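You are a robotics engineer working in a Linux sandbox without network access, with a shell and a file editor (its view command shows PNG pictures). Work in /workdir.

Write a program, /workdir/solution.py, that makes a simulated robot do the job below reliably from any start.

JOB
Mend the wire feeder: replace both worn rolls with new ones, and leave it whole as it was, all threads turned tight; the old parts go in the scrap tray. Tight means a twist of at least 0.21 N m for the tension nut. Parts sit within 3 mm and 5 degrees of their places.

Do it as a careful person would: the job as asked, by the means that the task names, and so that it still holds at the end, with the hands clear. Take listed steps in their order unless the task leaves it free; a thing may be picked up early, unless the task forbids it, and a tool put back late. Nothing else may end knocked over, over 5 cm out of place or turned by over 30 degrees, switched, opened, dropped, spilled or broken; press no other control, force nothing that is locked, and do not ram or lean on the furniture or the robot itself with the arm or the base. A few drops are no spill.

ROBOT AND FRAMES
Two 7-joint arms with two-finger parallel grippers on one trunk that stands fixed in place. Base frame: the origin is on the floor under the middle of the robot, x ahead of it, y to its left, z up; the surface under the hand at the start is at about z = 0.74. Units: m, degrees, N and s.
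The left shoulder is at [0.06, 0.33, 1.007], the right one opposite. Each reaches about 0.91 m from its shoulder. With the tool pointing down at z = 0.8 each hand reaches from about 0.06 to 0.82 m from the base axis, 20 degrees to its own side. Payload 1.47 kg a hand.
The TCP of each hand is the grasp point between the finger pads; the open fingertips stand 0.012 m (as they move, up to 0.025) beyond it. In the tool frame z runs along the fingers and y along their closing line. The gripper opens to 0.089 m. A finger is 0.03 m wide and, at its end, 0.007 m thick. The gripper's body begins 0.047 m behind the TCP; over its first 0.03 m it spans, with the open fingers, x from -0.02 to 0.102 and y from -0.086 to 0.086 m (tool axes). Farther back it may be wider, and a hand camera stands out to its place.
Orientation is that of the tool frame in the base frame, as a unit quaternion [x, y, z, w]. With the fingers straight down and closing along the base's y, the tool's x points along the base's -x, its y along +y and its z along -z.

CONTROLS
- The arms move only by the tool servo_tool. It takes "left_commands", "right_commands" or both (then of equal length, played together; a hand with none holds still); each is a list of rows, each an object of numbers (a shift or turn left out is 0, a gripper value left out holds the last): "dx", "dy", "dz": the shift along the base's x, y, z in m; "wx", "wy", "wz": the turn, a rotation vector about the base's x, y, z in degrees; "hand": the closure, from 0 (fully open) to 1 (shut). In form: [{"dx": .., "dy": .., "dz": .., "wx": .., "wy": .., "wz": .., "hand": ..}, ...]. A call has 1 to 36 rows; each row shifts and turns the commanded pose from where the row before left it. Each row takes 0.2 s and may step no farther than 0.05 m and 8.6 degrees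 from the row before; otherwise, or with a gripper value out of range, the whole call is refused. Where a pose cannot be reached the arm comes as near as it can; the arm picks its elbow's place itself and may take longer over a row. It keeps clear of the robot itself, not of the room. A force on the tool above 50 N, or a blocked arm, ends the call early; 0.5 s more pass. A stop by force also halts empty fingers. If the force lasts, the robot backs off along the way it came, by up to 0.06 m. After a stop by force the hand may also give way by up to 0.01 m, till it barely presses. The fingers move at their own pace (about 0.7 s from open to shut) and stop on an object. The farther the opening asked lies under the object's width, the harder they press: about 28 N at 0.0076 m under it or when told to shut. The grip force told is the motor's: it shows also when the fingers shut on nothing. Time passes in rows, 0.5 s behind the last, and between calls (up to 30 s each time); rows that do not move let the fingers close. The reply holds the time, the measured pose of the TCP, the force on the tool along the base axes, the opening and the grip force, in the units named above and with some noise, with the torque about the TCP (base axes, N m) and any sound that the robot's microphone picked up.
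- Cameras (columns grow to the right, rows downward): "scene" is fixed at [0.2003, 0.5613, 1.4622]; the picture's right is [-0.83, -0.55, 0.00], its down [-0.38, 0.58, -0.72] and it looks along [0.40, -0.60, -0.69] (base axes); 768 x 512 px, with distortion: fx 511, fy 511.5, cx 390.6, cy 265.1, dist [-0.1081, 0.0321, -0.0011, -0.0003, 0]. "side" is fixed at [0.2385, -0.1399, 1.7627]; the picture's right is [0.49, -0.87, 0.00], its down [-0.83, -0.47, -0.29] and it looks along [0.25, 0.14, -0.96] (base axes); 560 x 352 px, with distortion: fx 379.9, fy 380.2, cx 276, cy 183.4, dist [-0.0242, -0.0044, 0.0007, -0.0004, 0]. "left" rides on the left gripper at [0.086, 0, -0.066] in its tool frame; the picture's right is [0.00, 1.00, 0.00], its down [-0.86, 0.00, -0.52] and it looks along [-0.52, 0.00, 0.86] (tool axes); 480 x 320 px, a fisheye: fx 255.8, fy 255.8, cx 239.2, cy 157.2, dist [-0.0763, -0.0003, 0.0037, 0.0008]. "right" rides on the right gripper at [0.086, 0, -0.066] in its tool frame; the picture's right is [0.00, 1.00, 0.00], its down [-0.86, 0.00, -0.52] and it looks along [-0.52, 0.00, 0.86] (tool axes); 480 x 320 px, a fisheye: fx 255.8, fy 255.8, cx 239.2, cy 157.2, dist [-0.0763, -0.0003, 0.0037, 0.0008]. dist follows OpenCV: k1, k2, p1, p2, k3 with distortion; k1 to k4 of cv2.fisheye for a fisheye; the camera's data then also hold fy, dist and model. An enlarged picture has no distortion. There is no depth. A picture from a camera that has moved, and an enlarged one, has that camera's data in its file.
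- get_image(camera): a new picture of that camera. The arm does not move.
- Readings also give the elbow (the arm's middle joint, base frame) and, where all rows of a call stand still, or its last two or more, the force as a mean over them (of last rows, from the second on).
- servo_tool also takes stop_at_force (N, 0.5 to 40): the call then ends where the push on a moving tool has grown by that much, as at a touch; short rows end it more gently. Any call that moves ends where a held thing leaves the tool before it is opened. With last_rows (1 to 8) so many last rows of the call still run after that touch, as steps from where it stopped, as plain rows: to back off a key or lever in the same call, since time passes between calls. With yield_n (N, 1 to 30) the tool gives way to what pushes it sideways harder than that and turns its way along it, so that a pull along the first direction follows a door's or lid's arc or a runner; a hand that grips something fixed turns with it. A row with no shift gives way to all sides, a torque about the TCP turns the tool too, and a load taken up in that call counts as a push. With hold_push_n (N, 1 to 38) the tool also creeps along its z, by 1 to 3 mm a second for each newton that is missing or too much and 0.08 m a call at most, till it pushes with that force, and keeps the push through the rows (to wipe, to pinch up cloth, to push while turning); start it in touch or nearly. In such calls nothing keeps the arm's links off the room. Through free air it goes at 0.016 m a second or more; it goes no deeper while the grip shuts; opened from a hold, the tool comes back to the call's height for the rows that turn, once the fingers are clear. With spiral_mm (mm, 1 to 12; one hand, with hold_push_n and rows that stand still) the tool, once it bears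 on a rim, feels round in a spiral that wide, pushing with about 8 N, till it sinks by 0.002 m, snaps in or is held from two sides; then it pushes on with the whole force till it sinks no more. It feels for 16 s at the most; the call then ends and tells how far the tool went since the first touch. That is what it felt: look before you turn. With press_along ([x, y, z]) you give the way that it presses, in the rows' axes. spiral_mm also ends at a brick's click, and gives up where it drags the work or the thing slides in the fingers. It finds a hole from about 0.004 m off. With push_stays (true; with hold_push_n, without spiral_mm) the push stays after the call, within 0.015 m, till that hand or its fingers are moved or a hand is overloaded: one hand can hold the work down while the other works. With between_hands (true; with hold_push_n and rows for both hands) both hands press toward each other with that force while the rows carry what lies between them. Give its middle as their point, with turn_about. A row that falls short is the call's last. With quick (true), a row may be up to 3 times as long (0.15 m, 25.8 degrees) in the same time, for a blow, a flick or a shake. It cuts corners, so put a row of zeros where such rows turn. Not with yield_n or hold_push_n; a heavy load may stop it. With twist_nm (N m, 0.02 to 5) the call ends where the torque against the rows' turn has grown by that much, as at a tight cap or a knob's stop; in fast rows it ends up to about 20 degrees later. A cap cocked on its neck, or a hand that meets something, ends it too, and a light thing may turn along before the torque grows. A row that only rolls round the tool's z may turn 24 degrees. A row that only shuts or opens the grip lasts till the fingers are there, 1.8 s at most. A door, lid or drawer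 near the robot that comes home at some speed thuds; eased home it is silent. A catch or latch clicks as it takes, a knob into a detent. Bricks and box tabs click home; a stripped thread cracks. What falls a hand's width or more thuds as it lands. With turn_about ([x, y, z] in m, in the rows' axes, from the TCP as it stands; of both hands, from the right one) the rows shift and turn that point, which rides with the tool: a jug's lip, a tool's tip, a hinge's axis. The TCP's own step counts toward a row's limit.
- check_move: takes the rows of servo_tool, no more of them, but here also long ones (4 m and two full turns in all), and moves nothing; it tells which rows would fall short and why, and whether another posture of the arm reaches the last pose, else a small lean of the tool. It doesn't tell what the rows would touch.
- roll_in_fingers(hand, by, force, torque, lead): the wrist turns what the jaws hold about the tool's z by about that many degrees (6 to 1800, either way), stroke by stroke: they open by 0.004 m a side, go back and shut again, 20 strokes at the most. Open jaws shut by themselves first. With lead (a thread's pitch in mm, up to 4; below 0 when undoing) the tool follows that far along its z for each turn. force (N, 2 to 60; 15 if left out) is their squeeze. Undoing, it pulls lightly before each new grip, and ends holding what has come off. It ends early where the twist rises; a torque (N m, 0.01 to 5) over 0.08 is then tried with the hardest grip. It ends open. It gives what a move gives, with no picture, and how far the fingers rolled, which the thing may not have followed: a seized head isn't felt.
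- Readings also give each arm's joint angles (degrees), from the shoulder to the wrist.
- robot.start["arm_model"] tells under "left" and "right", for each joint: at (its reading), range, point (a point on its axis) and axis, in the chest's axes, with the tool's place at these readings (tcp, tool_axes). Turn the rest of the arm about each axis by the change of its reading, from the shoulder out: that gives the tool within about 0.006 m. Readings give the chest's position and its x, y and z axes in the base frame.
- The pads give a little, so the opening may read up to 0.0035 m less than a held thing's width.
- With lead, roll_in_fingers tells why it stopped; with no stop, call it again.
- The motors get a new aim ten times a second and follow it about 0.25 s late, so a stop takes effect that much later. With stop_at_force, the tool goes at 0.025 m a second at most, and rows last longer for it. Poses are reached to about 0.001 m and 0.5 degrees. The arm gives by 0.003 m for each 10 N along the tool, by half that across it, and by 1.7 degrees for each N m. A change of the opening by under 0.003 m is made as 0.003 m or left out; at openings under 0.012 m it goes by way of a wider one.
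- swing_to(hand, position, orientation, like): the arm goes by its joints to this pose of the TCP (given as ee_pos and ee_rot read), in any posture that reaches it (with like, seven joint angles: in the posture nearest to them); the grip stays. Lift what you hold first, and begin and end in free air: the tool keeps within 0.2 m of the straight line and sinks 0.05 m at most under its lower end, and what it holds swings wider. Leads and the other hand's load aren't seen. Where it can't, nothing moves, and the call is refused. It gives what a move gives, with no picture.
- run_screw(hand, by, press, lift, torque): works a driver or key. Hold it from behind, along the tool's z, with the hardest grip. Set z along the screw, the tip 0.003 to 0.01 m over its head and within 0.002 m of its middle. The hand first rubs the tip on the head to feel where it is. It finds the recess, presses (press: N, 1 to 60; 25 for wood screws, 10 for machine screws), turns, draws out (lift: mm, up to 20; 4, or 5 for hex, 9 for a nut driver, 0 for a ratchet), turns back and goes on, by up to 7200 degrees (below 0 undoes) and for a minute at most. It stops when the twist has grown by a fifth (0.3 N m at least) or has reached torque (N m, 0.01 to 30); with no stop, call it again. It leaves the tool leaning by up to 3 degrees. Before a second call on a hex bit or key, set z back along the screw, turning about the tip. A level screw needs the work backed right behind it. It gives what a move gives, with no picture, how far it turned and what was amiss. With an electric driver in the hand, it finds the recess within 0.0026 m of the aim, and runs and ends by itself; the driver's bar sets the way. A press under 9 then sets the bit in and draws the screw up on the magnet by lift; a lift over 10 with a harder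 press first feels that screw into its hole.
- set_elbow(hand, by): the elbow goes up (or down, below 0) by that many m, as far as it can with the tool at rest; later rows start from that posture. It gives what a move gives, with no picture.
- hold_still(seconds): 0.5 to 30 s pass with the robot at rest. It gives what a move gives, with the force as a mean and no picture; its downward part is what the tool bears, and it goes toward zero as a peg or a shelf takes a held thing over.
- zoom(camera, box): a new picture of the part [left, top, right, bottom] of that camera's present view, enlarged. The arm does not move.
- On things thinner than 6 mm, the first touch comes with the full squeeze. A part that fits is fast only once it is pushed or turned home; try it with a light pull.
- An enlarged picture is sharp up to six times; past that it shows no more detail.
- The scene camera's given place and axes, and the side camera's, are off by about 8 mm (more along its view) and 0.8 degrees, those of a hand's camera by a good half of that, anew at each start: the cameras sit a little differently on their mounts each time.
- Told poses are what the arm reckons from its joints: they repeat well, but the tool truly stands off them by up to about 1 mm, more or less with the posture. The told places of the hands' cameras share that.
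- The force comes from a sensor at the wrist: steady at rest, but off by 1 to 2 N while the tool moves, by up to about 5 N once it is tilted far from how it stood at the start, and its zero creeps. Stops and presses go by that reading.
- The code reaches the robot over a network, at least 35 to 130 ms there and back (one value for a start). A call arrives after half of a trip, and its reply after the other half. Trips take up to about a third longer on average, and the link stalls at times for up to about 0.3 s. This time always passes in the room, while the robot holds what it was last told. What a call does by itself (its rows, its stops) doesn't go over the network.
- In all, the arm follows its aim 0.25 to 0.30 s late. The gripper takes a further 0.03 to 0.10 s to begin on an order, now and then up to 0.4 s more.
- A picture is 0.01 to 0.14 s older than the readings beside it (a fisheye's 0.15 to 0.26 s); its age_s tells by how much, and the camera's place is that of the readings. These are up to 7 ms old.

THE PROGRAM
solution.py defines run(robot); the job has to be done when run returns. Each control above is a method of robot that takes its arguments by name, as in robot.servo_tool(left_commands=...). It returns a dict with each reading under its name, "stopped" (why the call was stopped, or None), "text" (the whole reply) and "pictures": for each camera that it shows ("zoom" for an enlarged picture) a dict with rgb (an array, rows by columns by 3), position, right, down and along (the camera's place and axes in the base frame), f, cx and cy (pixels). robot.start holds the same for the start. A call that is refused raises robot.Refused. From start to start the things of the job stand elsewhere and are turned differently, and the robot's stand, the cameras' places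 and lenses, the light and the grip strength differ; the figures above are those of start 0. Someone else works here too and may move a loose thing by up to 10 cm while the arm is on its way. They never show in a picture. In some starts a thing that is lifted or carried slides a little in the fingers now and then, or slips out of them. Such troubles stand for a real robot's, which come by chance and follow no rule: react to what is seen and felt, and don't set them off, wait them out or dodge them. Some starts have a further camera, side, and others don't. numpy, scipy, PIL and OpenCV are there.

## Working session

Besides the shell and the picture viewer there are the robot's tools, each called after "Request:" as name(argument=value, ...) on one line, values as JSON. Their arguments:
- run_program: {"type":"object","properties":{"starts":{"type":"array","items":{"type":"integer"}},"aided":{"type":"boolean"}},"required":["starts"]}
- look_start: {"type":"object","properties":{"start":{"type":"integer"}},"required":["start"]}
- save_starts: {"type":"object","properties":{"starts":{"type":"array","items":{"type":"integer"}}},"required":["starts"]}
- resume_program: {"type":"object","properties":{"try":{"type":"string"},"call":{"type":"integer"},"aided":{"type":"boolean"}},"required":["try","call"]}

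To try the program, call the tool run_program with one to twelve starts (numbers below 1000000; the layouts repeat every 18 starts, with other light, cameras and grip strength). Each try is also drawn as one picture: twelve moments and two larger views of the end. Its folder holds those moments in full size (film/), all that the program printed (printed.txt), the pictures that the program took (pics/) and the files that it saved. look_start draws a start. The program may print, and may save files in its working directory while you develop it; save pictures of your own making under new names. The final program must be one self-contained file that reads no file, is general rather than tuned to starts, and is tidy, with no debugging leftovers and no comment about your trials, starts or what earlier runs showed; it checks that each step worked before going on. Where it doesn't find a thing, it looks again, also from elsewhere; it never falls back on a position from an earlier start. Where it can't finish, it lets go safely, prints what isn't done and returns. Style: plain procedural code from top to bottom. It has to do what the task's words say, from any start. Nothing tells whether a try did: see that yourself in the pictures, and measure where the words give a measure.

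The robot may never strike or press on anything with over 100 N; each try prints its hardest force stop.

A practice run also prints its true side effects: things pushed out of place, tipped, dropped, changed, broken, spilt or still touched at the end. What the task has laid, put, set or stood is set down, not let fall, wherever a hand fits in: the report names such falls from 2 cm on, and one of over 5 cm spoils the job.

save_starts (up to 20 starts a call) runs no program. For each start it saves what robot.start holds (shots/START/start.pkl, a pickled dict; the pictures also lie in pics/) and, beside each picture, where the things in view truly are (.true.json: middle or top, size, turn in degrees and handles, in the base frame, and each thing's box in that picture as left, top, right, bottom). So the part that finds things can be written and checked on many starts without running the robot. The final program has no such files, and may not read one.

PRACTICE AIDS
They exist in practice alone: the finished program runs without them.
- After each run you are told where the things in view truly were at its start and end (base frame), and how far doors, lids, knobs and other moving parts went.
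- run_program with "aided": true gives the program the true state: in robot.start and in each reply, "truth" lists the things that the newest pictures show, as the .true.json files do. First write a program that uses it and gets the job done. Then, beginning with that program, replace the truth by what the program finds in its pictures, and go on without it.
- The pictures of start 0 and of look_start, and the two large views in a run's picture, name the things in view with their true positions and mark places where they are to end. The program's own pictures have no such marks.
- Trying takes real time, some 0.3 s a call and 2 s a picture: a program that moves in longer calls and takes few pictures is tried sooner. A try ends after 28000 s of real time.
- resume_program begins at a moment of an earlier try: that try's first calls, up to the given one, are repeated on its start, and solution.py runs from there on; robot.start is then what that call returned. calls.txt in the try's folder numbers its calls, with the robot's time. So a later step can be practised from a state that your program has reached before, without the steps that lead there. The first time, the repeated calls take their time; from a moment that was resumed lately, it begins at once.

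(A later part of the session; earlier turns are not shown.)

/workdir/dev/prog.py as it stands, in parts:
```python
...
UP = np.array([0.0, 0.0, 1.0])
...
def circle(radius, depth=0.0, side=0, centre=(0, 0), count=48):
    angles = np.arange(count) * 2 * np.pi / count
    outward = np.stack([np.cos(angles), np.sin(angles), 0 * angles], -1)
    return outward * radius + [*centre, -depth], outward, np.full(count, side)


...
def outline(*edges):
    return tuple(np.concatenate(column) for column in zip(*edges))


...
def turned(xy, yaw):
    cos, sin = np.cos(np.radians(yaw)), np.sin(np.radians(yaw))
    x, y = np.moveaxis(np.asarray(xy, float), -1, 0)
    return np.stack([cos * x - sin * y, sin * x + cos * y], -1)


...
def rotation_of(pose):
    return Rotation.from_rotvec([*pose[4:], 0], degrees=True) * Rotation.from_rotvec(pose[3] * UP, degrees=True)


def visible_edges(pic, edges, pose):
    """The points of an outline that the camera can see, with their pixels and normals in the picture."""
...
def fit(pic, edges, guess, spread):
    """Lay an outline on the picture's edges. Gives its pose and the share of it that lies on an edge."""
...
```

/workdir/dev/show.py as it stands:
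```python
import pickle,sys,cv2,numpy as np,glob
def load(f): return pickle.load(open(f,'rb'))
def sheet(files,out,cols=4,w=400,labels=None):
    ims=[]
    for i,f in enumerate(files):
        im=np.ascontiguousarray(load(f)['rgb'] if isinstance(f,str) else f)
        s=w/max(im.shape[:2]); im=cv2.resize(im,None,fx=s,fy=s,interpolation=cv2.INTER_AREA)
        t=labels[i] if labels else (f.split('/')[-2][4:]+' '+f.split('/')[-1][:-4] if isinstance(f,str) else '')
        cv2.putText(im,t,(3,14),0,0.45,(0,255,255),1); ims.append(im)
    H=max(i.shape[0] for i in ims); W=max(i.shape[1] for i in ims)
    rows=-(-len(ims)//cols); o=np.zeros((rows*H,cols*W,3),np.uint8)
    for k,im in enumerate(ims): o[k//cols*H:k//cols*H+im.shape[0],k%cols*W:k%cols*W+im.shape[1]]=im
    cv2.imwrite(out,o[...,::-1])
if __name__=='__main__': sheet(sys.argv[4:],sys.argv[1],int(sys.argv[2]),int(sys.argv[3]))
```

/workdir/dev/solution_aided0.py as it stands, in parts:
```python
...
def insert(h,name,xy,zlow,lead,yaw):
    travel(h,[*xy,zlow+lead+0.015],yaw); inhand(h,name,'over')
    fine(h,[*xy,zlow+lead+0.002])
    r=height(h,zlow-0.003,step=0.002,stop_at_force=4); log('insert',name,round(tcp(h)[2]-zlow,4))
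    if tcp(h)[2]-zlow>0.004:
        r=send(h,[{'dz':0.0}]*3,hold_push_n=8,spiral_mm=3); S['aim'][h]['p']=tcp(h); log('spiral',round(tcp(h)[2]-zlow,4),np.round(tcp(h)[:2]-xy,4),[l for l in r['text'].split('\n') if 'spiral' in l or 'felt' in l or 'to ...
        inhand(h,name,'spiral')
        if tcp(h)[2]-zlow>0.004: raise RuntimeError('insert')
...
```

```bash
cd /workdir && cat src/6_handle.py src/7_job.py; cat build.sh
```

```text
# ---------------------------------------------------------------- handling parts

def held_pose():
    """Where the held part should be, if it hasn't slid."""
    point = tcp(S.hand) + tool_turn(S.hand).apply(S.held.offset)
    return level_pose(point, point[2], measured_yaw(S.hand) - S.held.turn)


def check_grip():
    """See how the part sits in the fingers now. Gives its pose, or None if it doesn't sit straight."""
    due = held_pose()
    pic, pose, quality = measure(S.held.name, due, 0.001)
    if quality < 0.75:
        return None
    if S.held.name != BRIDGE:
        pose = onto_plane(pic, pose, due[:3], tool_turn(S.hand).apply([1, 0, 0]))
    S.held.offset = tool_turn(S.hand).inv().apply(pose[:3] - tcp(S.hand))
    S.held.turn += wrap(due[3] - pose[3])
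    return pose


def hand_over(goal, yaw, lean):
    """Where the TCP has to be for the held part to be at a goal."""
    return goal[:3] - attitude(yaw, lean).apply(S.held.offset)


def take(name, hand, lean, turn):
    """Go down on a part, looking on the way, grip it and lift it free. False if it has to be planned anew."""
    kind, planned = kind_of(name), S.things[name]
    use(hand)
    yaw = planned[3] + turn
    travel(grip_point(name, planned, yaw, lean) + 0.045 * UP, yaw, lean, kind.width + 0.012)
    for around in (False, True):
        if not examine(name, S.things[name], 0.002 if around else 0.004):
            raise Mishap(f"the {name} isn't where it was")
        pose = S.things[name]
        if np.linalg.norm(pose[:3] - planned[:3]) > 0.005 or abs(pose[3] - planned[3]) > 6:
            return False
        yaw = S.aim[hand].yaw + wrap(pose[3] + turn - S.aim[hand].yaw)
        point = grip_point(name, pose, yaw, lean)
        if not around:
            move(point + 0.035 * UP, yaw)
            if not move(point, step=0.005, stop_at=6):
                S.bumps.append((point, yaw))
                raise Mishap(f"the fingers met something at the {name}")
    go_exactly(point, yaw)
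    S.places.setdefault(name, pose)
    jaws(0)
    if abs(gap(hand) - kind.width) > 0.004:
        jaws(kind.width + 0.012)
        raise Mishap(f"the fingers missed the {name}")
    offset = tool_turn(hand).inv().apply(pose[:3] - tcp(hand)) * [1, 0, 1]
    S.held = SimpleNamespace(name=name, offset=offset, turn=turn, lean=lean)
    del S.things[name]
    lead = kind.lead + kind.seat - pose[2] if pose[2] > kind.seat - 0.005 else 0
    if not rise(max(lead, 0) + 0.012, step=0.004, stop_at=18):
        move(point, step=0.004, stop_at=8)
        let_go(pose)
        raise Mishap(f"the {name} doesn't come free")
    return True


def let_go(pose):
    """Open the fingers on a part that rests at this pose, and lift them clear of it."""
    name = S.held.name
    S.things[name], S.held = pose, None
    jaws(kind_of(name).width + 0.012)
    rise(0.045)


def set_down(goals):
    """Set the held part down at the best of these places; where something is in the way, at the next best."""
    name, lean = S.held.name, S.held.lean
    for _ in range(3):
        goal, yaw = choose_release(goals)
        travel(hand_over(goal, yaw, lean) + 0.025 * UP, yaw, lean)
        check_grip()
        point = hand_over(goal, yaw, lean)
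        if move(point + 0.006 * UP, step=0.005, stop_at=4):
            rise(-0.014, step=0.002, stop_at=2.5)
        if held_pose()[2] < goal[2] + 0.008:
            return let_go(level_pose(held_pose(), goal[2], held_pose()[3]))
        rise(0.03)
        goals = [other for other in goals if distance(other, goal) > 0.045]
    raise Mishap(f"something is in the way of the {name}")


def fetch(name, goals):
    """Take a part in a grip that suits the goals, setting it down in front of the feeder to regrip if need be."""
    for _ in range(6):
        direct = choose_grip(name, goals)
        grip = direct or choose_grip(name, [])
        if grip is None:
            raise Mishap(f"there is no room to grip the {name}")
        if take(name, *grip):
            if direct:
                return
            set_down(free_spots(name, np.array([S.feeder[0] - 0.16, 0])))
    raise Mishap(f"the {name} can't be gripped as it is needed")


def lower_feeling(z):
    """Lower the held part till the TCP is at the height z. Tells whether it got there.

    Where the part catches on a rim, it circles outward under a light push till it drops in."""
    def eased():
        return tcp(S.hand) + 0.00025 * (force(S.hand) - hanging) * [1, 1, 0]

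    aim, hanging = S.aim[S.hand], force(S.hand)
    yaw, wobble, rim = aim.yaw, math.degrees(0.001 / max(kind_of(S.held.name).half)), None
    while True:
        move([*aim.point[:2], z - 0.003], step=0.001, stop_at=4)
        caught = eased()
        if caught[2] < z + 0.003:
            return True
        if rim is None or caught[2] < rim[2] - 0.003:
            rim, spiral = caught, iter(range(3, 39))
        for count in spiral:
            radius = 0.0005 * math.sqrt(count)
            aside = turned((radius, 0), 360 * radius / 0.0008)
            move([*(rim[:2] + aside), caught[2] - 0.0013], yaw + wobble * math.sin(2 * count))
            if force(S.hand)[2] < hanging[2] + 1:
                break
        else:
            return False
        move(eased(), yaw)


def slide_on(name, rest):
    """Fetch a part and lower it over its shaft or posts till it rests so far over its place. It is still held."""
    kind, goal = kind_of(name), S.places[name]
    fetch(name, [goal])
    yaw, lean = choose_release([goal])[1], S.held.lean
    above = (kind.lead + 0.012) * UP
    travel(hand_over(goal, yaw, lean) + above, yaw, lean)
    for _ in range(2):
        pose = check_grip()
        if pose is None:
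            raise Mishap(f"the {name} doesn't sit straight in the fingers")
        yaw = S.aim[S.hand].yaw + (wrap(goal[3] - pose[3], kind.period) if kind.period else 0)
        tilt = turned(pose[4:] - goal[4:], -yaw)[1]
        lean = S.held.lean = lean + tilt
        change = abs(yaw - S.aim[S.hand].yaw) + abs(tilt)
        move(hand_over(goal, yaw, lean) + above, yaw, lean)
        if change < 0.5:
            break
    point = hand_over(goal, yaw, lean)
    go_exactly(point + (kind.lead + 0.005) * UP)
    if not lower_feeling(point[2] + rest):
        raise Mishap(f"the {name} doesn't go on")


def confirm(name, rest=0.0):
    """See that a part lies in its place, so far over it as told."""
    goal = S.places[name]
    if not examine(name, goal + [0, 0, rest, 0, 0, 0]):
        raise Mishap(f"the {name} doesn't show in its place")
    pose = S.things[name]
    if distance(pose, goal) > 0.003 or abs(pose[2] - goal[2] - rest) > 0.002:
        raise Mishap(f"the {name} doesn't sit right")


def reach_for_nut(name, turn):
    """Put the open fingers round a nut on its post, with the wrist turned so far from its middle."""
    post = S.things[name]
    use(nearer_hand(post))
    yaw = middle_yaw(S.hand, post) - 45 * SIDE[S.hand] + turn
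    travel(grip_point(name, post, yaw, 0) + 0.03 * UP, yaw, opening=0.04)
    if not examine(name, post) or distance(S.things[name], post) > 0.004:
        raise Mishap(f"the {name} isn't on its post")
    point = grip_point(name, level_pose(S.places.setdefault(name, S.things[name]), S.things[name][2]), yaw, 0)
    if not move(point, step=0.005, stop_at=6):
        raise Mishap(f"the fingers met something at the {name}")
    go_exactly(point)
    return point


def roll(by, to, rows=9, **options):
    """Turn the hand about its own axis while it goes to a point. Tells whether it turned all the way."""
    aim = S.aim[S.hand]
    drift = tcp(S.hand) - aim.point
    way = to - aim.point - (drift - np.clip(drift, -0.0005, 0.0005))
    aim.point, aim.yaw = np.array(to), aim.yaw + by
    row = dict(zip(("dx", "dy", "dz", "wz"), (np.r_[way * UP, by] / rows).tolist()))
    return not send([row] * rows, **options)["stopped"]


# ---------------------------------------------------------------- the steps of the job

def put_aside(name):
    """Take a part off the feeder and set it on the table."""
    if S.things[name][2] > TRAY_FLOOR + kind_of(name).tall + 0.003:
        start = S.things[name]
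        fetch(name, [])
        set_down(free_spots(name, start))


def take_off_nut(name):
    """Unscrew a nut in half turns till it stands free on its post, and put it aside."""
    seat = KINDS["nut"].seat
    if name not in S.places or distance(S.things[name], S.places[name]) < 0.004:
        point = reach_for_nut(name, -90)
        top = S.things[name][2]
        for stroke in range(max(0, round((seat + THREAD - top) / (PITCH / 2))) + 3):
            lift = min(PITCH / 2, max(0, seat + THREAD + 0.0005 - top))
            point, top = point + lift * UP, top + lift
            jaws(0)
            roll(180, point, 9 if stroke else 22)
            jaws(0.04)
            roll(-180, point)
        S.things[name] = level_pose(S.places[name], seat + THREAD)
    put_aside(name)


def in_tray(name):
    tray, pose = S.things[TRAY], S.things[name]
    inside = np.abs(turned(pose[:2] - tray[:2], -tray[3])) < np.array(KINDS["tray"].half) - 0.015
    return inside.all() and pose[2] < tray[2]


def find_tray():
    """Look where the tray stands now; what lies in it is taken to have gone along."""
    before, inside = S.things[TRAY], [name for name in S.things if not is_large(name) and in_tray(name)]
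    if not examine(TRAY, before, pic=look_down_on(before, 15 * SIDE[S.hand])) and not search(TRAY):
        raise GiveUp("the scrap tray can't be found")
    tray = S.things[TRAY]
    tray[3] = before[3] + wrap(tray[3] - before[3], 180)
    for name in inside:
        S.things[name][:2] = beside(tray, turned(S.things[name][:2] - before[:2], -before[3]))


def scrap(name):
    """Take a worn roll off its shaft and set it into the tray."""
    if not in_tray(name):
        fetch(name, tray_spots(name))
        find_tray()
        set_down(tray_spots(name))
    use(nearer_hand(S.things[TRAY]))
    find_tray()
    if not examine(name, S.things[name], 0.004) or not in_tray(name):
        raise Mishap(f"the {name} doesn't show in the tray")


def fit_roll(name):
    """Put a new roll on the shaft where the worn one sat, its hex turned as that one's was."""
    S.places[name] = S.places[name.replace("new", "worn")]
    slide_on(name, 0)
    let_go(S.places[name])
    confirm(name)


def fit_cap(name):
    """Put a cap on its shaft and push till it snaps home."""
    S.places[name] = level_pose(S.places[name.replace("cap", "worn roll")], KINDS["cap"].seat)
    S.snapped = False
    slide_on(name, 0.002)
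    for _ in range(12):
        if S.snapped or force(S.hand)[2] > 24:
            break
        rise(-0.001)
    move(tcp(S.hand))
    let_go(S.places[name])
    if not S.snapped:
        jaws(0)
        move(S.places[name][:3] + 0.015 * UP, step=0.002, stop_at=25)
        rise(0.035)
        jaws(0.03)
    confirm(name)


def fit_bridge(name):
    slide_on(name, 0)
    let_go(S.places[name])
    confirm(name)


def start_nut(name):
    """Set a nut on the plain tip of its post."""
    slide_on(name, THREAD)
    let_go(S.places[name] + [0, 0, THREAD, 0, 0, 0])
    confirm(name, THREAD)


def tighten(name):
    """Run a nut down in half turns, then turn on in small steps till the twist is enough."""
    seat = KINDS["nut"].seat
    point = reach_for_nut(name, 90)
    top = S.things[name][2]
    for _ in range(20):
        drop = min(PITCH / 2, max(0, top - seat))
        point, top = point - drop * UP, top - drop
        jaws(0)
        if not roll(-180, point, 9 if top > seat + 0.002 else 22, twist_nm=0.15):
            break
        jaws(0.04)
        roll(180, point)
    twists = [0, 0, 0]
    while np.mean(twists[-3:]) < TIGHT and len(twists) < 33:
        roll(-2, S.aim[S.hand].point, 1)
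        twists.append(S.now[S.hand + "_torque"][2])
    jaws(0.04)
    rise(0.03)
    if np.mean(twists[-3:]) < TIGHT and np.mean(twists[-10:]) < ENOUGH:
        raise Mishap(f"the {name} doesn't tighten")
    confirm(name)


def recover(name):
    """After a mishap: set down what is held, or lift the hand and find the part again."""
    if S.held:
        rise(kind_of(S.held.name).lead + 0.012, step=0.004, stop_at=18)
        set_down(free_spots(S.held.name, tcp(S.hand)))
        return
    if S.hand and tcp(S.hand)[2] < 0.93:
        jaws(kind_of(name).width + 0.012 if name else 0.089)  # the fingers may have shut on a shaft or post
        rise(0.04, step=0.005, stop_at=15)
    if name and not search(name):
        raise GiveUp(f"the {name} can't be found")


def persist(step, name=None):
    """Do a step, trying again after each mishap."""
    for attempt in range(6):
        try:
            if attempt:
                recover(name)
            return step(name) if name else step()
        except Mishap as mishap:
            print(f"Trying again: {mishap}.")
    raise GiveUp("the step failed again and again")


def leave_safely():
    """Set down whatever is held and take the hand away."""
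    for action in (lambda: S.held and recover(None), park):
        try:
            action()
        except (Mishap, GiveUp) as trouble:
            print(f"While letting go: {trouble}.")


def both(step, words, kind):
    return [(step, f"{side} {kind}", words.format(f"{side} {kind}")) for side in SIDE]


STEPS = [
    (find_feeder, None, "find the feeder"),
    (survey, None, "find the tray and the new rolls"),
    *both(take_off_nut, "take the {} off", "nut"),
    (put_aside, BRIDGE, "lift the bridge off"),
    *both(put_aside, "pull the {} off", "cap"),
    *both(scrap, "put the {} in the scrap tray", "worn roll"),
    *both(fit_roll, "fit the {}", "new roll"),
    *both(fit_cap, "push the {} home", "cap"),
    (fit_bridge, BRIDGE, "put the bridge back"),
    *both(start_nut, "put the {} back", "nut"),
    *both(tighten, "tighten the {}", "nut"),
    *both(scrap, "see that the {} lies in the tray", "worn roll"),
]


def run(robot):
    start = robot.start
    S.robot, S.now, S.steady, S.hand, S.held = robot, start, False, None, None
    S.feeder, S.fixed_blocks, S.things, S.places = None, [], {}, {}
    S.lens, S.snapped, S.bumps = start["pictures"], False, []
    S.shoulder, S.bias, S.camera_error, S.aim = {}, {}, {}, {}
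    for hand in SIDE:
        S.shoulder[hand] = np.add(start["chest position"], start["arm_model"][hand]["point"][0])
        S.bias[hand], S.camera_error[hand] = np.zeros(3), np.zeros(6)
        middle = middle_yaw(hand, tcp(hand))
        S.aim[hand] = SimpleNamespace(point=tcp(hand), yaw=middle + wrap(measured_yaw(hand) - middle),
                                      lean=0.0, opening=0.089)
    S.hand = "right"
    for number, (step, name, words) in enumerate(STEPS):
        try:
            persist(step, name)
        except GiveUp as reason:
            leave_safely()
            print(f"Stopped: {reason}. Not done: " + "; ".join(rest[2] for rest in STEPS[number:]) + ".")
            return
    leave_safely()
    print("Both rolls are replaced, the feeder is whole and its nuts are tight.")
#!/bin/bash
# build.sh [dev [run call steps]]: assemble solution.py from src/ (dev adds logging hooks; run call steps = resume harness)
cd /workdir; cat src/[1-7]_*.py > dev/prog.py; cp dev/prog.py solution.py
[ "$1" = dev ] && cat dev/hooks.py >> solution.py
[ -n "$2" ] && python - "$2" "$3" "$4" >> solution.py <<'P'
import sys,pickle,zlib,base64
r,c,n=sys.argv[1:]; st,k=pickle.load(open('runs/%s/s%04d.pkl'%(r,int(c)),'rb'))
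st['lens']={h:dict(p,rgb=p['rgb']*0) for h,p in st['lens'].items() if h in('left','right')}
print('_RESUME = (%d, %r, %d)'%(int(c),base64.b64encode(zlib.compress(pickle.dumps((st,k)))),int(n or 99)))
P
python -c "import ast;ast.parse(open('/workdir/solution.py').read())" && wc -l solution.py
```

```bash
cd /workdir && cat dev/hooks.py; cat dev/mj.py; cat dev/ed.py; ls runs | tail -30
```

```text
# ======== development hooks (not in the final program)
import pickle as _pk, time as _time, sys as _sys
_RESUME = None
_LOG = open("log.txt", "w")
_N = [0]
def _log(*a):
    _LOG.write("%.0f " % S.now["time"] + " ".join(np.array2string(np.asarray(x), precision=4, suppress_small=True, max_line_width=200) if isinstance(x, (np.ndarray, np.floating)) else str(x) for x in a) + "\n"); _LOG.flush()
def _wrap(name, show=lambda *a, **k: (), after=lambda r, *a, **k: ()):
    f = globals()[name]
    def g(*a, **k):
        if show: _log(">", name, *show(*a, **k))
        try: r = f(*a, **k)
        except Mishap as e:
            _log("!", name, e); raise
        if after: _log("<", name, *after(r, *a, **k))
        return r
    globals()[name] = g
_measure = measure
def measure(name, guess, spread=0.003, pic=None):
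    pic, pose, q = _measure(name, guess, spread, pic)
    _N[0] += 1
    if pic is not None:
        im = np.uint8(255 * (pic["rgb"] / 255) ** 0.75)
        for u in visible_edges(pic, kind_of(name).edges, pose)[1]: cv2.circle(im, (round(u[0] * 8), round(u[1] * 8)), 7, (0, 255, 0) if q >= 1 else (255, 0, 255), -1, cv2.LINE_AA, 3)
        cv2.imwrite("m%03d.jpg" % _N[0], im[..., ::-1])
        _pk.dump(dict(pic=pic, name=name, guess=guess, spread=spread, pose=pose, q=q, held=S.held and S.held.name, hand=S.hand), open("m%03d.pkl" % _N[0], "wb"))
    _log("  m%03d" % _N[0], name, "q%.2f" % q, pose, "d", np.round((pose - guess) * [1e3, 1e3, 1e3, 1, 1, 1], 1))
    return pic, pose, q
_call = call
_CALLS = [0]; _STEP = [0]
def call(control, **k):
    _CALLS[0] += 1
    if control == "swing_to" and abs(S.now[S.hand + "_joint angles"][2]) > 20: _log("  drift", S.now[S.hand + "_joint angles"], tcp(S.hand))
    try: r = _call(control, **k)
    except Mishap as e:
        _log("  SLIP", _CALLS[0], tcp(S.hand), gap(S.hand)); raise
    except S.robot.Refused as e:
        _log("  refused", control, str(e)[:150], k.get("position")); raise
    heard = [l for l in r["text"].split("\n") if "heard" in l]
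    if r.get("stopped") or heard: _log("  call", _CALLS[0], (r.get("stopped") or "")[:60], heard, tcp(S.hand), force(S.hand))
    return r
def _state(): return {k: v for k, v in vars(S).items() if k not in ("robot", "now")}
def _mark(step, name=None):
    _pk.dump((_state(), _STEP[0]), open("s%04d.pkl" % _CALLS[0], "wb"))
    _STEP[0] += 1
    return "=====", step.__name__, name, "call", _CALLS[0]
_wrap("persist", _mark, None)
_move = move
def move(point, yaw=None, lean=None, step=0.04, stop_at=None):
    r = _move(point, yaw, lean, step, stop_at)
    if _sys._getframe(1).f_code.co_name == "lower_feeling" and not stop_at: _log("    feel", tcp(S.hand), force(S.hand))
    return r
_wrap("take", lambda *a: a, lambda r, *a: (r, S.held and S.held.offset, gap(S.hand)))
_wrap("search", lambda *a: a, lambda r, n: (r, S.things.get(n)))
_wrap("calibrate", None, lambda r, n: (S.hand, r, S.camera_error[S.hand]))
_wrap("check_grip", None, lambda r: (S.held.offset, round(S.held.turn, 2), gap(S.hand)))
_wrap("let_go", lambda p: (S.held.name, p, "tcp", tcp(S.hand), "held at", held_pose()), None)
_wrap("slide_on", None, lambda r, n, rest: (n, held_pose() - S.places[n]))
_wrap("note_leaflet", None, lambda r, p: (np.array(S.fixed_blocks[len(FEEDER_BLOCKS):][:1]),))
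_wrap("recover", lambda *a: a, None)
_roll = roll
def roll(by, to, rows=9, **k):
    r = _roll(by, to, rows, **k)
    if rows == 1 or not r: _log("  roll", by, S.now[S.hand + "_torque"][2], tcp(S.hand))
    return r
_run = run
def run(robot):
    t0 = _time.process_time()
    try:
        if _RESUME:
            state, k = _pk.loads(__import__("zlib").decompress(__import__("base64").b64decode(_RESUME[1])))
            vars(S).update(state); S.robot, S.now = robot, robot.start; _CALLS[0] = _RESUME[0]; _STEP[0] = k
            for step, name, _ in STEPS[k:k + _RESUME[2]]: persist(step, name)
        else: _run(robot)
    finally:
        _log("END cpu %.0f" % (_time.process_time() - t0), "calls", _CALLS[0], "bias", S.bias)
        _pk.dump({k: v for k, v in vars(S).items() if k not in ("robot", "now")}, open("state.pkl", "wb"))
import sys,cv2; sys.path.insert(0,'/workdir/dev')
from show import sheet
# mj.py out cols width run:num,num ...
ims=[];labs=[]
for a in sys.argv[4:]:
    r,ns=a.split(':')
    for n in ns.split(','):
        ims.append(cv2.imread(f'/workdir/runs/{r}/m{int(n):03d}.jpg')[...,::-1]); labs.append(r+' m'+n)
sheet(ims,sys.argv[1],int(sys.argv[2]),int(sys.argv[3]),labs)
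def sub(p,old,new):
    p='/workdir/'+p; s=open(p).read(); assert s.count(old)==1,(p,old,s.count(old)); open(p,'w').write(s.replace(old,new))
def between(p,a,b,new):
    p='/workdir/'+p; s=open(p).read(); i=s.index(a); j=s.index(b,i); open(p,'w').write(s[:i]+new+s[j:])
020_start0
020_start1
021_start100
021_start101
021_start102
021_start103
022_start101
023_start101
024_start101
025_start104
025_start105
025_start106
025_start107
025_start108
025_start109
025_start110
025_start114
025_start120
026_start106
026_start111
026_start112
026_start113
026_start114
026_start115
026_start116
026_start117
026_start118
026_start119
026_start121
026_start132
```

```bash
cd /workdir && grep -n "SLIP" -B8 -A60 runs/026_start119/log.txt | cut -c1-190 | head -130; cat runs/026_start119/printed.txt | tail -20
```

```text
56-147   m049 right new roll q1.29 [ 0.6574  0.3414  0.7552 18.9915  0.      0.    ] d [ 1.8  2.8  1.2 19.   0.   0. ]
57-152 < note_leaflet [[ 0.7553  0.0783 -3.8824  0.1     0.22    0.      0.76  ]]
58-152 > persist ===== take_off_nut left nut call 147
59-158   m050 left nut q1.52 [0.5063 0.1424 0.8536 0.1176 0.     0.    ] d [-0.1  0.7  0.6  0.   0.   0. ]
60-273 > take left nut left 0 90
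61-278   m051 left nut q2.15 [0.5068 0.1423 0.8607 0.     0.     0.    ] d [ 0.1 -0.3  0.2  0.   0.   0. ]
62-283   m052 left nut q2.07 [0.5066 0.1421 0.8609 0.     0.     0.    ] d [-0.2 -0.2  0.2  0.   0.   0. ]
63-291 < take True [ 0.0006 -0.      0.0105] 0.0275
64:293   SLIP 239 [0.3897 0.1504 0.9058] 0.0
65-293 > recover left nut
66-297 > search left nut
67-305   m053 left nut q1.03 [0.4152 0.1385 0.7592 0.     0.     0.    ] d [2.9 3.7 0.2 0.  0.  0. ]
68-305 < search True [0.4158 0.1384 0.758  0.     0.     0.    ]
69-305 > persist ===== take_off_nut right nut call 249
70-315   drift [-34.9, -31.1, 38.9, 139.1, 20.7, 67.1, -37.4] [ 0.4034 -0.2702  0.9681]
71-322   m054 right nut q1.83 [ 0.5067 -0.0412  0.8528  0.1176  0.      0.    ] d [-0.   1.1 -0.2  0.   0.   0. ]
72-435 > take right nut right 0 90
73-442   m055 right nut q2.20 [ 0.5071 -0.0413  0.8607  0.      0.      0.    ] d [ 0.2 -0.1  0.2  0.   0.   0. ]
74-446   m056 right nut q1.83 [ 0.5072 -0.0412  0.8603  0.      0.      0.    ] d [ 0.1  0.1 -0.5  0.   0.   0. ]
75-450 < take True [ 0.0003 -0.      0.0097] 0.0282
76-460   m057 right nut q1.99 [ 0.3912 -0.0505  0.7833 15.1138  0.      0.    ] d [ 0.5 -0.   0.6  0.   0.   0. ]
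77-460 < check_grip [ 0.0004 -0.0002  0.0097] 90. 0.0282
78-463   call 345 stopped in row 6 (right hand): the force on the tool changed [] [ 0.3903 -0.0498  0.7676] [ 0.  -0.3  1.3]
79-463 > let_go right nut [ 0.3905 -0.0502  0.758  15.1141  0.      0.    ] tcp [ 0.3903 -0.0498  0.7676] held at [ 0.3905 -0.0502  0.7579 15.1141  0.      0.    ]
80-465 > persist ===== put_aside pressure bridge call 347
81-465 > take pressure bridge right 0 0
82-481   m058 pressure bridge q1.69 [ 0.5302  0.0498  0.8354  0.143  -0.0477 -0.5991] d [-0.3  0.1  0.4  0.  -0.  -0.6]
83-486   m059 pressure bridge q1.42 [ 0.5304  0.05    0.8354  0.1701 -0.0242 -0.5578] d [-0.1  0.1  0.4  0.  -0.  -0.6]
84-496 < take True [-0.0002 -0.      0.0307] 0.0442
85-508   m060 pressure bridge q1.85 [  0.3504  -0.2508   0.8085 -24.6617   0.3597   0.0128] d [-0.6  0.  -5.6  0.2  0.4  0. ]
86-508 < check_grip [ 0.0004 -0.0003  0.0366] -0.16 0.0442
87-512   call 375 stopped in row 5 (right hand): the force on the tool changed [] [ 0.3512 -0.2511  0.8267] [ 0.3 -0.5 -2.4]
88-512 > let_go pressure bridge [  0.3507  -0.2512   0.789  -24.6616   0.       0.    ] tcp [ 0.3512 -0.2511  0.8267] held at [  0.3507  -0.2512   0.7901 -24.6616   0.       0.    ]
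89-515 > persist ===== put_aside left cap call 377
90-515 > take left cap right 0 0
91-523   m061 left cap q1.53 [0.5142 0.0902 0.8269 0.1176 0.     0.    ] d [-0.3  0.5  1.9  0.   0.   0. ]
92-527   m062 left cap q1.65 [0.5158 0.0903 0.8249 0.1176 0.     0.    ] d [ 0.3  0.  -0.1  0.   0.   0. ]
93-532   call 391  ['heard: pop'] [0.5156 0.0897 0.8581] [ 0.1 -0.1  0.4]
94-532 < take True [-0.0002 -0.      0.0121] 0.0179
95-540   m063 left cap q1.50 [0.3908 0.0494 0.7822 0.1147 0.     0.    ] d [ 0.1 -0.1 -0.2  0.   0.   0. ]
96-540 < check_grip [-0.0003 -0.      0.0122] 0. 0.0179
97-543   call 399 stopped in row 6 (right hand): the force on the tool changed [] [0.3908 0.0499 0.7688] [ 0.  -0.4  0.8]
98-543 > let_go left cap [0.391  0.0498 0.757  0.1147 0.     0.    ] tcp [0.3908 0.0499 0.7688] held at [0.391  0.0498 0.7566 0.1147 0.     0.    ]
99-545 > persist ===== put_aside right cap call 401
100-545 > take right cap right 0 180
101-558   m064 right cap q1.50 [0.5154 0.0103 0.8265 0.1176 0.     0.    ] d [0.8 0.6 1.5 0.  0.  0. ]
102-562   m065 right cap q1.53 [0.5139 0.0104 0.8251 0.1176 0.     0.    ] d [-0.5  0.1  0.1  0.   0.   0. ]
103-570   call 423  ['heard: pop'] [0.513  0.0109 0.8585] [ 0.  -0.2  0.6]
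104-570 < take True [ 0.0006 -0.      0.0122] 0.0179
105-582   m066 right cap q1.47 [  0.3111   0.0095   0.7825 -74.7947   0.       0.    ] d [0.2 0.1 0.7 0.  0.  0. ]
106-582 < check_grip [ 0.0006 -0.0002  0.0119] 180. 0.0179
107-585   call 433 stopped in row 6 (right hand): the force on the tool changed [] [0.3103 0.0103 0.7688] [ 0.  -0.3  1.1]
108-585 > let_go right cap [  0.3106   0.0098   0.757  -74.7947   0.       0.    ] tcp [0.3103 0.0103 0.7688] held at [  0.3106   0.0098   0.757  -74.7947   0.       0.    ]
109-587 > persist ===== scrap left worn roll call 435
110-587 > take left worn roll right 0 270
111-600   m067 left worn roll q1.62 [0.5146 0.0905 0.8083 0.0858 0.     0.    ] d [ 0.1  0.7  0.3 -0.   0.   0. ]
112-607   m068 left worn roll q1.35 [ 0.5144  0.0904  0.8084 -0.1871  0.      0.    ] d [-0.2  0.2  0.4 -0.3  0.   0. ]
113-616 < take True [-0.0003 -0.      0.0131] 0.04
114-624   m069 scrap tray q1.82 [  0.5143  -0.234    0.7692 158.0505   0.1107  -0.4729] d [ 1.8 -2.2 -5.8 -0.4  0.1 -0.5]
115-640   m070 left worn roll q1.73 [   0.501    -0.2612    0.7832 -201.511     0.        0.    ] d [-0.1 -0.3  0.7  0.3  0.   0. ]
116-640 < check_grip [-0.0003 -0.      0.0129] 269.75 0.04
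117-646   call 478 stopped in row 5 (right hand): the force on the tool changed [] [ 0.5009 -0.2614  0.7714] [ 0.3 -0.4  0.9]
118-646 > let_go left worn roll [   0.501    -0.2611    0.758  -201.5107    0.        0.    ] tcp [ 0.5009 -0.2614  0.7714] held at [   0.501    -0.2611    0.7585 -201.5107    0.        0.  
119-664   m071 scrap tray q1.82 [  0.5138  -0.2345   0.7701 158.1946   0.3507  -0.0879] d [ 1.8 -1.1 -4.9  0.1  0.4 -0.1]
120-664   m072 left worn roll q1.82 [   0.5013   -0.2617    0.7584 -201.6697    0.        0.    ] d [ 0.5  0.   0.4 -0.2  0.   0. ]
121-664 > persist ===== scrap right worn roll call 493
122-664 > take right worn roll right 0 90
123-682   m073 right worn roll q1.62 [0.5149 0.0106 0.8084 0.2543 0.     0.    ] d [0.3 0.8 0.4 0.1 0.  0. ]
124-689   m074 right worn roll q1.39 [0.5147 0.0103 0.8085 0.3599 0.     0.    ] d [-0.2 -0.5  0.5  0.1  0.   0. ]
Trying again: the left nut slipped out of the fingers.
Trying again: the left nut isn't where it was.
Trying again: the left nut isn't where it was.
Trying again: the left nut isn't where it was.
Trying again: the left nut isn't where it was.
Trying again: the left nut isn't where it was.
Trying again: the left nut isn't where it was.
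Stopped: the step failed again and again. Not done: put the left nut back; put the right nut back; tighten the left nut; tighten the right nut; see that the left worn roll lies in the tray; see that the right worn roll lies in the tray.
```

```bash
cd /workdir && python dev/mj.py /tmp/a.png 3 400 026_start119:100,101,113 026_start117:89,94,97 ; ls runs/026_start119 | grep -v '^m[0-9]' | grep -v '^s0' | head -20
```

```text
calls.txt
film
film.png
log.txt
pics
printed.txt
solution.py
state.pkl
```

View /tmp/a.png

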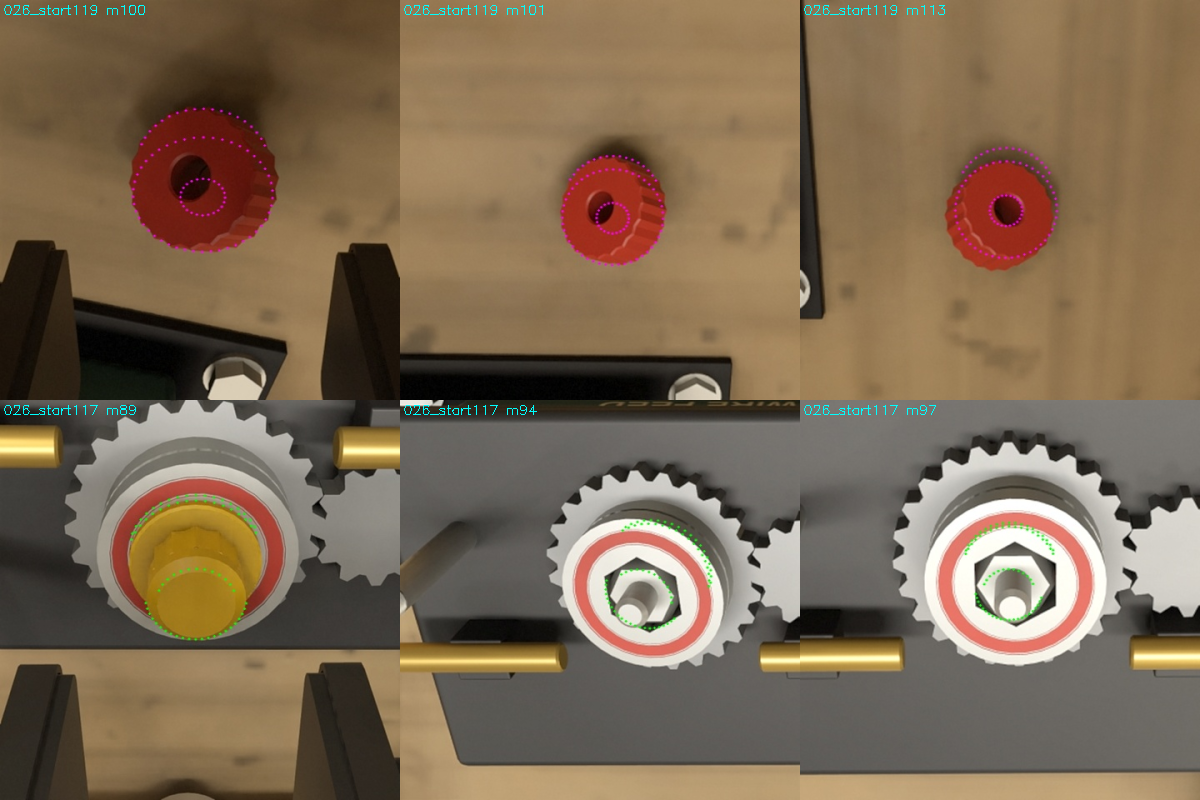

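```bash
cd /workdir && cat dev/slips.py; for r in 021 025 026; do python dev/slips.py $r; done | cut -c1-200 | head -120
```

```text
import sys,glob,re
for f in sorted(sum([glob.glob(f'/workdir/runs/{r}_start*/log.txt') for r in sys.argv[1:]],[])):
    L=open(f).read().split('\n')
    for i,l in enumerate(L):
        if '> recover' in l:
            prev=[x for x in L[max(0,i-4):i] if 'drift' not in x][-2:]
            nxt=[x for x in L[i:] if '< search' in x or 'let_go' in x][:1]
            print(f.split('/')[-2][4:],'|',' | '.join(re.sub(r'\s+',' ',x)[:95] for x in prev+[l]+nxt))
start100 | 562 call 385 ['heard: pop'] [0.5656 0.0624 0.8583] [-0.3 -0.1 0.2] | 562 < take True [0.0005 0. 0.0124] 0.0179 | 571 > recover right cap | 586 < search True [0.2877 0.051 0.757 0. 0. 0. ]
start100 | 1045 call 747 stopped in row 7 (left hand): the force on the tool changed [] [0.5844 0.0993 0.9 | 1046 ! slide_on the pressure bridge doesn't go on | 1046 > recover pressure bridge | 1064 >
start101 | 817 < check_grip [-0.0001 -0. 0.0124] 15 0.0177 | 817 ! slide_on the left cap doesn't sit straight in the fingers | 817 > recover left cap | 830 > let_go left cap [ 0.3907 0.0696 0.757 -149
start101 | 1088 call 805 stopped in row 5 (right hand): the force on the tool changed [] [0.5339 0.0495 0. | 1090 ! slide_on the pressure bridge doesn't go on | 1090 > recover pressure bridge | 1116 >
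start101 | 1234 call 926 stopped in row 4 (right hand): the force on the tool changed [] [0.5357 0.0492 0. | 1234 ! slide_on the pressure bridge doesn't go on | 1234 > recover pressure bridge | 1261 >
start102 | 646 call 420 stopped in row 8 (right hand): the force on the tool changed [] [0.6636 0.0375 0.8 | 646 ! take the fingers met something at the left worn roll | 646 > recover left worn roll |
start102 | 684 call 443 stopped in row 8 (right hand): the force on the tool changed [] [0.6637 0.0365 0.8 | 684 ! take the fingers met something at the left worn roll | 684 > recover left worn roll |
start102 | 723 call 465 stopped in row 8 (right hand): the force on the tool changed [] [0.664 0.0366 0.82 | 723 ! take the fingers met something at the left worn roll | 723 > recover left worn roll |
start102 | 763 call 487 stopped in row 8 (right hand): the force on the tool changed [] [0.6639 0.0366 0.8 | 763 ! take the fingers met something at the left worn roll | 763 > recover left worn roll |
start102 | 801 call 509 stopped in row 8 (right hand): the force on the tool changed [] [0.6633 0.0371 0.8 | 801 ! take the fingers met something at the left worn roll | 801 > recover left worn roll |
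start103 | 1117 ! take the right nut isn't where it was | 1117 ! slide_on the right nut isn't where it was | 1117 > recover right nut | 1133 < search True [ 0.2905 -0.1007 0.758 0. 0. 0. ]
start104 | 743 < take True [-0. -0. 0.0133] 0.04 | 747 ! slide_on the left new roll slipped out of the fingers | 747 > recover left new roll | 756 < search True [ 0.5369 0.1964 0.754 -13.9659 0. 0. ]
start104 | 834 ! take the right new roll isn't where it was | 834 ! slide_on the right new roll isn't where it was | 834 > recover right new roll | 848 < search True [ 0.7484 0.2577 0.754 -11.3032 0. 
start105 | 857 ! take the right cap isn't where it was | 857 ! slide_on the right cap isn't where it was | 857 > recover right cap | 864 < search True [ 0.2351 -0.0784 0.757 0. 0. 0. ]
start106 | 582 m062 left worn roll q1.61 [ 0.615 -0.0602 0.8086 0.1369 0. 0. ] d [-0.2 -0.1 0.6 0.1 0. 0.  | 591 ! take the left worn roll slipped out of the fingers | 591 > recover left worn roll | 6
start106 | 594 ! search the arm was stopped (stopped in row 2 (right hand): the force on the tool passed i | 594 ! recover the arm was stopped (stopped in row 2 (right hand): the force on the tool pas
start106 | 596 ! search the arm was stopped (stopped in row 2 (right hand): the force on the tool passed i | 596 ! recover the arm was stopped (stopped in row 2 (right hand): the force on the tool pas
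start106 | 599 ! search the arm was stopped (stopped in row 2 (right hand): the held thing left the tool;  | 599 ! recover the arm was stopped (stopped in row 2 (right hand): the held thing left the t
start106 | 778 < take True [ 0.0002 -0. 0.0132] 0.0401 | 779 ! slide_on the left new roll slipped out of the fingers | 779 > recover left new roll | 793 < search True [ 0.4461 0.004 0.754 -20.4027 0. 
start107 | 566 m067 left worn roll q1.35 [ 0.5651 -0.0098 0.8085 -0.3313 0. 0. ] d [ 0.1 0.9 0.5 -0.1 0. 0 | 576 < take True [-0.0006 -0. 0.0131] 0.0399 | 577 > recover left worn roll | 586 < search T
start107 | 791 < take True [ 0.0002 -0. 0.0135] 0.0399 | 792 ! slide_on the right new roll slipped out of the fingers | 792 > recover right new roll | 798 < search True [0.6237 0.1492 0.754 8.3382 0. 
start107 | 964 < take True [-0.0003 -0. 0.0305] 0.0439 | 966 ! slide_on the pressure bridge slipped out of the fingers | 966 > recover pressure bridge | 971 < search True [ 0.3391 -0.4727 0.789 -5.950
start108 | 490 < check_grip [-0. -0.0005 0.0301] -0.02 0.044 | 492 call 334 stopped in row 3 (right hand): the force on the tool changed [] [ 0.3394 -0.4707 0 | 494 > recover pressure bridge | 502 < s
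start108 | 776 < take True [-0. 0. 0.0132] 0.04 | 778 ! slide_on the right new roll slipped out of the fingers | 778 > recover right new roll | 786 < search True [ 0.4404 0.2485 0.754 -1.6206 0. 0. ]
start110 | 684 < take True [-0.0002 -0. 0.0135] 0.04 | 686 ! slide_on the left new roll slipped out of the fingers | 686 > recover left new roll | 697 < search True [ 0.3755 -0.0395 0.754 -22.2327 0. 
start110 | 951 ! take the pressure bridge isn't where it was | 951 ! slide_on the pressure bridge isn't where it was | 951 > recover pressure bridge | 958 < search True [ 0.239 -0.4708 0.789 -3.4018 -
start114 | 476 m050 pressure bridge q1.44 [ 0.6816 0.0013 0.8355 0.0887 0.0589 -0.0847] d [-0.1 0. 0.5 -0. | 489 < take True [ 0.0024 -0. 0.0323] 0.0441 | 496 > recover pressure bridge | 511 < search 
start114 | 620 < take True [-0.0001 -0. 0.0155] 0.0399 | 623 refused swing_to it found no way there; nothing moved [0.7240225581083977, -0.2614161650973 | 623 > recover left worn roll | 643 > let_go l
start114 | 718 < take True [0.0004 0. 0.0154] 0.0399 | 724 m076 scrap tray q1.55 [ 0.7744 -0.2694 0.7718 20.7137 -0.0365 0.354 ] d [ 1.8 -0.4 -3.2 -0. | 724 > recover right worn roll | 739 > let_go ri
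start114 | 761 < take True [0.0007 0. 0.0157] 0.0393 | 770 m080 scrap tray q1.41 [ 0.7744 -0.2692 0.7726 20.8429 0.0102 0.5113] d [ 1.5 -0.1 -2.4 0.1  | 770 > recover right worn roll | 786 > let_go ri
start114 | 806 < take True [ 0.0006 -0. 0.0153] 0.0393 | 815 m084 scrap tray q1.59 [ 0.774 -0.2694 0.7724 20.7263 -0.0391 1.1218] d [ 0.7 -0.4 -2.6 -0.1 | 815 > recover right worn roll | 832 > let_go 
start114 | 851 < take True [0.0003 0. 0.0156] 0.0393 | 860 m088 scrap tray q1.55 [ 0.7751 -0.2705 0.7706 21.003 0.8716 0.642 ] d [ 2.3 -1.4 -4.4 0.3 0 | 860 > recover right worn roll | 876 > let_go ri
start114 | 896 < take True [0.0001 0. 0.0159] 0.0393 | 904 m092 scrap tray q1.61 [ 0.7757 -0.2707 0.7699 21.1639 1.0399 0.1952] d [ 2.6 -0.6 -5.1 0.2  | 904 > recover right worn roll | 920 > let_go ri
start114 | 940 < take True [0.001 0. 0.0159] 0.0393 | 948 m096 scrap tray q1.61 [ 0.7758 -0.2709 0.7698 20.9914 1.122 0.4714] d [ 2.4 -0.7 -5.2 -0.2  | 948 > recover None | 965 > let_go right worn rol
start115 | 777 SLIP 569 [0.626 0.2698 0.9036] 0.0 | 777 ! slide_on the left new roll slipped out of the fingers | 777 > recover left new roll | 785 < search True [ 0.6379 0.2679 0.754 17.4915 0. 0. ]
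start116 | 500 < take True [-0.0003 -0. 0.0301] 0.0439 | 518 SLIP 384 [ 0.3568 -0.4285 0.9567] 0.0317 | 518 > recover pressure bridge | 524 < search True [ 0.3624 -0.4161 0.789 26.1626 0.2819 -0.0246]
start117 | 933 > let_go left cap [0.5647 0.0887 0.825 0. 0. 0. ] tcp [0.5636 0.0897 0.8381] held at [ 0.56 | 936 m089 left cap q1.39 [0.5668 0.0894 0.8283 0. 0. 0. ] d [2.1 0.7 3.3 0. 0. 0. ] | 936 > 
start117 | 966 ! take the left cap isn't where it was | 966 ! slide_on the left cap isn't where it was | 966 > recover left cap | 981 < search True [0.5916 0.0072 0.757 0. 0. 0. ]
start117 | 981 < search True [0.5916 0.0072 0.757 0. 0. 0. ] | 981 ! slide_on there is no room to grip the left cap | 981 > recover left cap | 984 < search True [0.5819 0.0098 0.757 0. 0. 0. ]
start117 | 984 < search True [0.5819 0.0098 0.757 0. 0. 0. ] | 984 ! slide_on there is no room to grip the left cap | 984 > recover left cap | 988 < search True [0.5649 0.0899 0.825 0. 0. 0. ]
start117 | 1015 ! take the left cap doesn't come free | 1015 ! slide_on the left cap doesn't come free | 1015 > recover left cap | 1026 < search True [0.6097 0.0829 0.761 0. 0. 0. ]
start119 | 291 < take True [ 0.0006 -0. 0.0105] 0.0275 | 293 SLIP 239 [0.3897 0.1504 0.9058] 0.0 | 293 > recover left nut | 305 < search True [0.4158 0.1384 0.758 0. 0. 0. ]
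start119 | 1061 ! take the left nut isn't where it was | 1061 ! slide_on the left nut isn't where it was | 1061 > recover left nut | 1111 < search True [0.4142 0.1385 0.762 0. 0. 0. ]
start119 | 1117 ! take the left nut isn't where it was | 1117 ! slide_on the left nut isn't where it was | 1117 > recover left nut | 1168 < search True [0.4141 0.1385 0.762 0. 0. 0. ]
start119 | 1174 ! take the left nut isn't where it was | 1174 ! slide_on the left nut isn't where it was | 1174 > recover left nut | 1238 < search True [0.4162 0.1369 0.758 0. 0. 0. ]
start119 | 1245 ! take the left nut isn't where it was | 1245 ! slide_on the left nut isn't where it was | 1245 > recover left nut | 1307 < search True [0.4161 0.1369 0.758 0. 0. 0. ]
start119 | 1314 ! take the left nut isn't where it was | 1314 ! slide_on the left nut isn't where it was | 1314 > recover left nut | 1379 < search True [0.4159 0.137 0.758 0. 0. 0. ]
start132 | 1090 ! take the left nut isn't where it was | 1090 ! slide_on the left nut isn't where it was | 1090 > recover left nut | 1098 < search True [0.5805 0.1112 0.758 0. 0. 0. ]
```

```bash
cd /workdir && cat dev/show.py | head -40; cat > dev/t14.py <<'E'
import sys,pickle,glob,numpy as np,cv2
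sys.path.insert(0,'/workdir/dev')
import prog as P
from prog import *
from show import sheet
ims=[]
for n in (53,100,101,102,103,113):
    d=pickle.load(open('/workdir/runs/026_start119/m%03d.pkl'%n,'rb'))
    pic=d['pic']; best=[]
    ed=outline(circle(0.0136),circle(0.0136,0.0111,1),circle(0.00435,count=24))
    for tilt in (20,35,50):
      for az in range(0,360,30):
        t=turned((tilt,0),az)
        ax=Rotation.from_rotvec([*t,0],degrees=True).apply(UP)
        g=np.r_[np.array([0.416,0.14,0.752])+0.009*ax,0,t]
        pose,sh=fit(pic,ed,g,[.002,.002,.002,0,8,8]); best.append((sh,pose))
    sh,pose=max(best,key=lambda x:x[0]); ax=rotation_of(pose).apply(UP)
    print(n,round(sh,2),pose.round(4),'tilt',np.hypot(*pose[4:]).round(1),'mid',(pose[:3]-0.009*ax).round(4),'cam',pic['position'].round(3))
    im=np.uint8(255*(pic['rgb']/255)**.6)
    for u in visible_edges(pic,ed,pose)[1]: cv2.circle(im,(round(u[0]*8),round(u[1]*8)),7,(0,255,0),-1,cv2.LINE_AA,3)
    ims.append(im)
sheet(ims,'/tmp/a.png',3,400,None)
E
python dev/t14.py
```

```text
import pickle,sys,cv2,numpy as np,glob
def load(f): return pickle.load(open(f,'rb'))
def sheet(files,out,cols=4,w=400,labels=None):
    ims=[]
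    for i,f in enumerate(files):
        im=np.ascontiguousarray(load(f)['rgb'] if isinstance(f,str) else f)
        s=w/max(im.shape[:2]); im=cv2.resize(im,None,fx=s,fy=s,interpolation=cv2.INTER_AREA)
        t=labels[i] if labels else (f.split('/')[-2][4:]+' '+f.split('/')[-1][:-4] if isinstance(f,str) else '')
        cv2.putText(im,t,(3,14),0,0.45,(0,255,255),1); ims.append(im)
    H=max(i.shape[0] for i in ims); W=max(i.shape[1] for i in ims)
    rows=-(-len(ims)//cols); o=np.zeros((rows*H,cols*W,3),np.uint8)
    for k,im in enumerate(ims): o[k//cols*H:k//cols*H+im.shape[0],k%cols*W:k%cols*W+im.shape[1]]=im
    cv2.imwrite(out,o[...,::-1])
if __name__=='__main__': sheet(sys.argv[4:],sys.argv[1],int(sys.argv[2]),int(sys.argv[3]))
53 0.95 [  0.4126   0.1352   0.7585   0.      37.6716 -27.0232] tilt 46.4 mid [0.4164 0.1405 0.7523] cam [0.27  0.149 1.066]
100 0.87 [  0.4122   0.1353   0.7588   0.      37.4382 -28.5352] tilt 47.1 mid [0.4162 0.1406 0.7527] cam [0.334 0.116 0.878]
101 0.91 [  0.4124   0.1354   0.7586   0.      37.8718 -27.463 ] tilt 46.8 mid [0.4163 0.1407 0.7524] cam [0.297 0.138 1.066]
102 0.89 [  0.4124   0.1354   0.7589   0.      38.6059 -25.2701] tilt 46.1 mid [0.416  0.1408 0.7527] cam [0.297 0.138 1.066]
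103 0.0 [ 0.416   0.1369  0.7605  0.     20.      0.    ] tilt 20.0 mid [0.416 0.14  0.752] cam [0.297 0.138 1.066]
113 0.85 [  0.4123   0.1357   0.7582   0.      36.319  -28.811 ] tilt 46.4 mid [0.4164 0.1408 0.752 ] cam [0.416 0.02  1.065]
```

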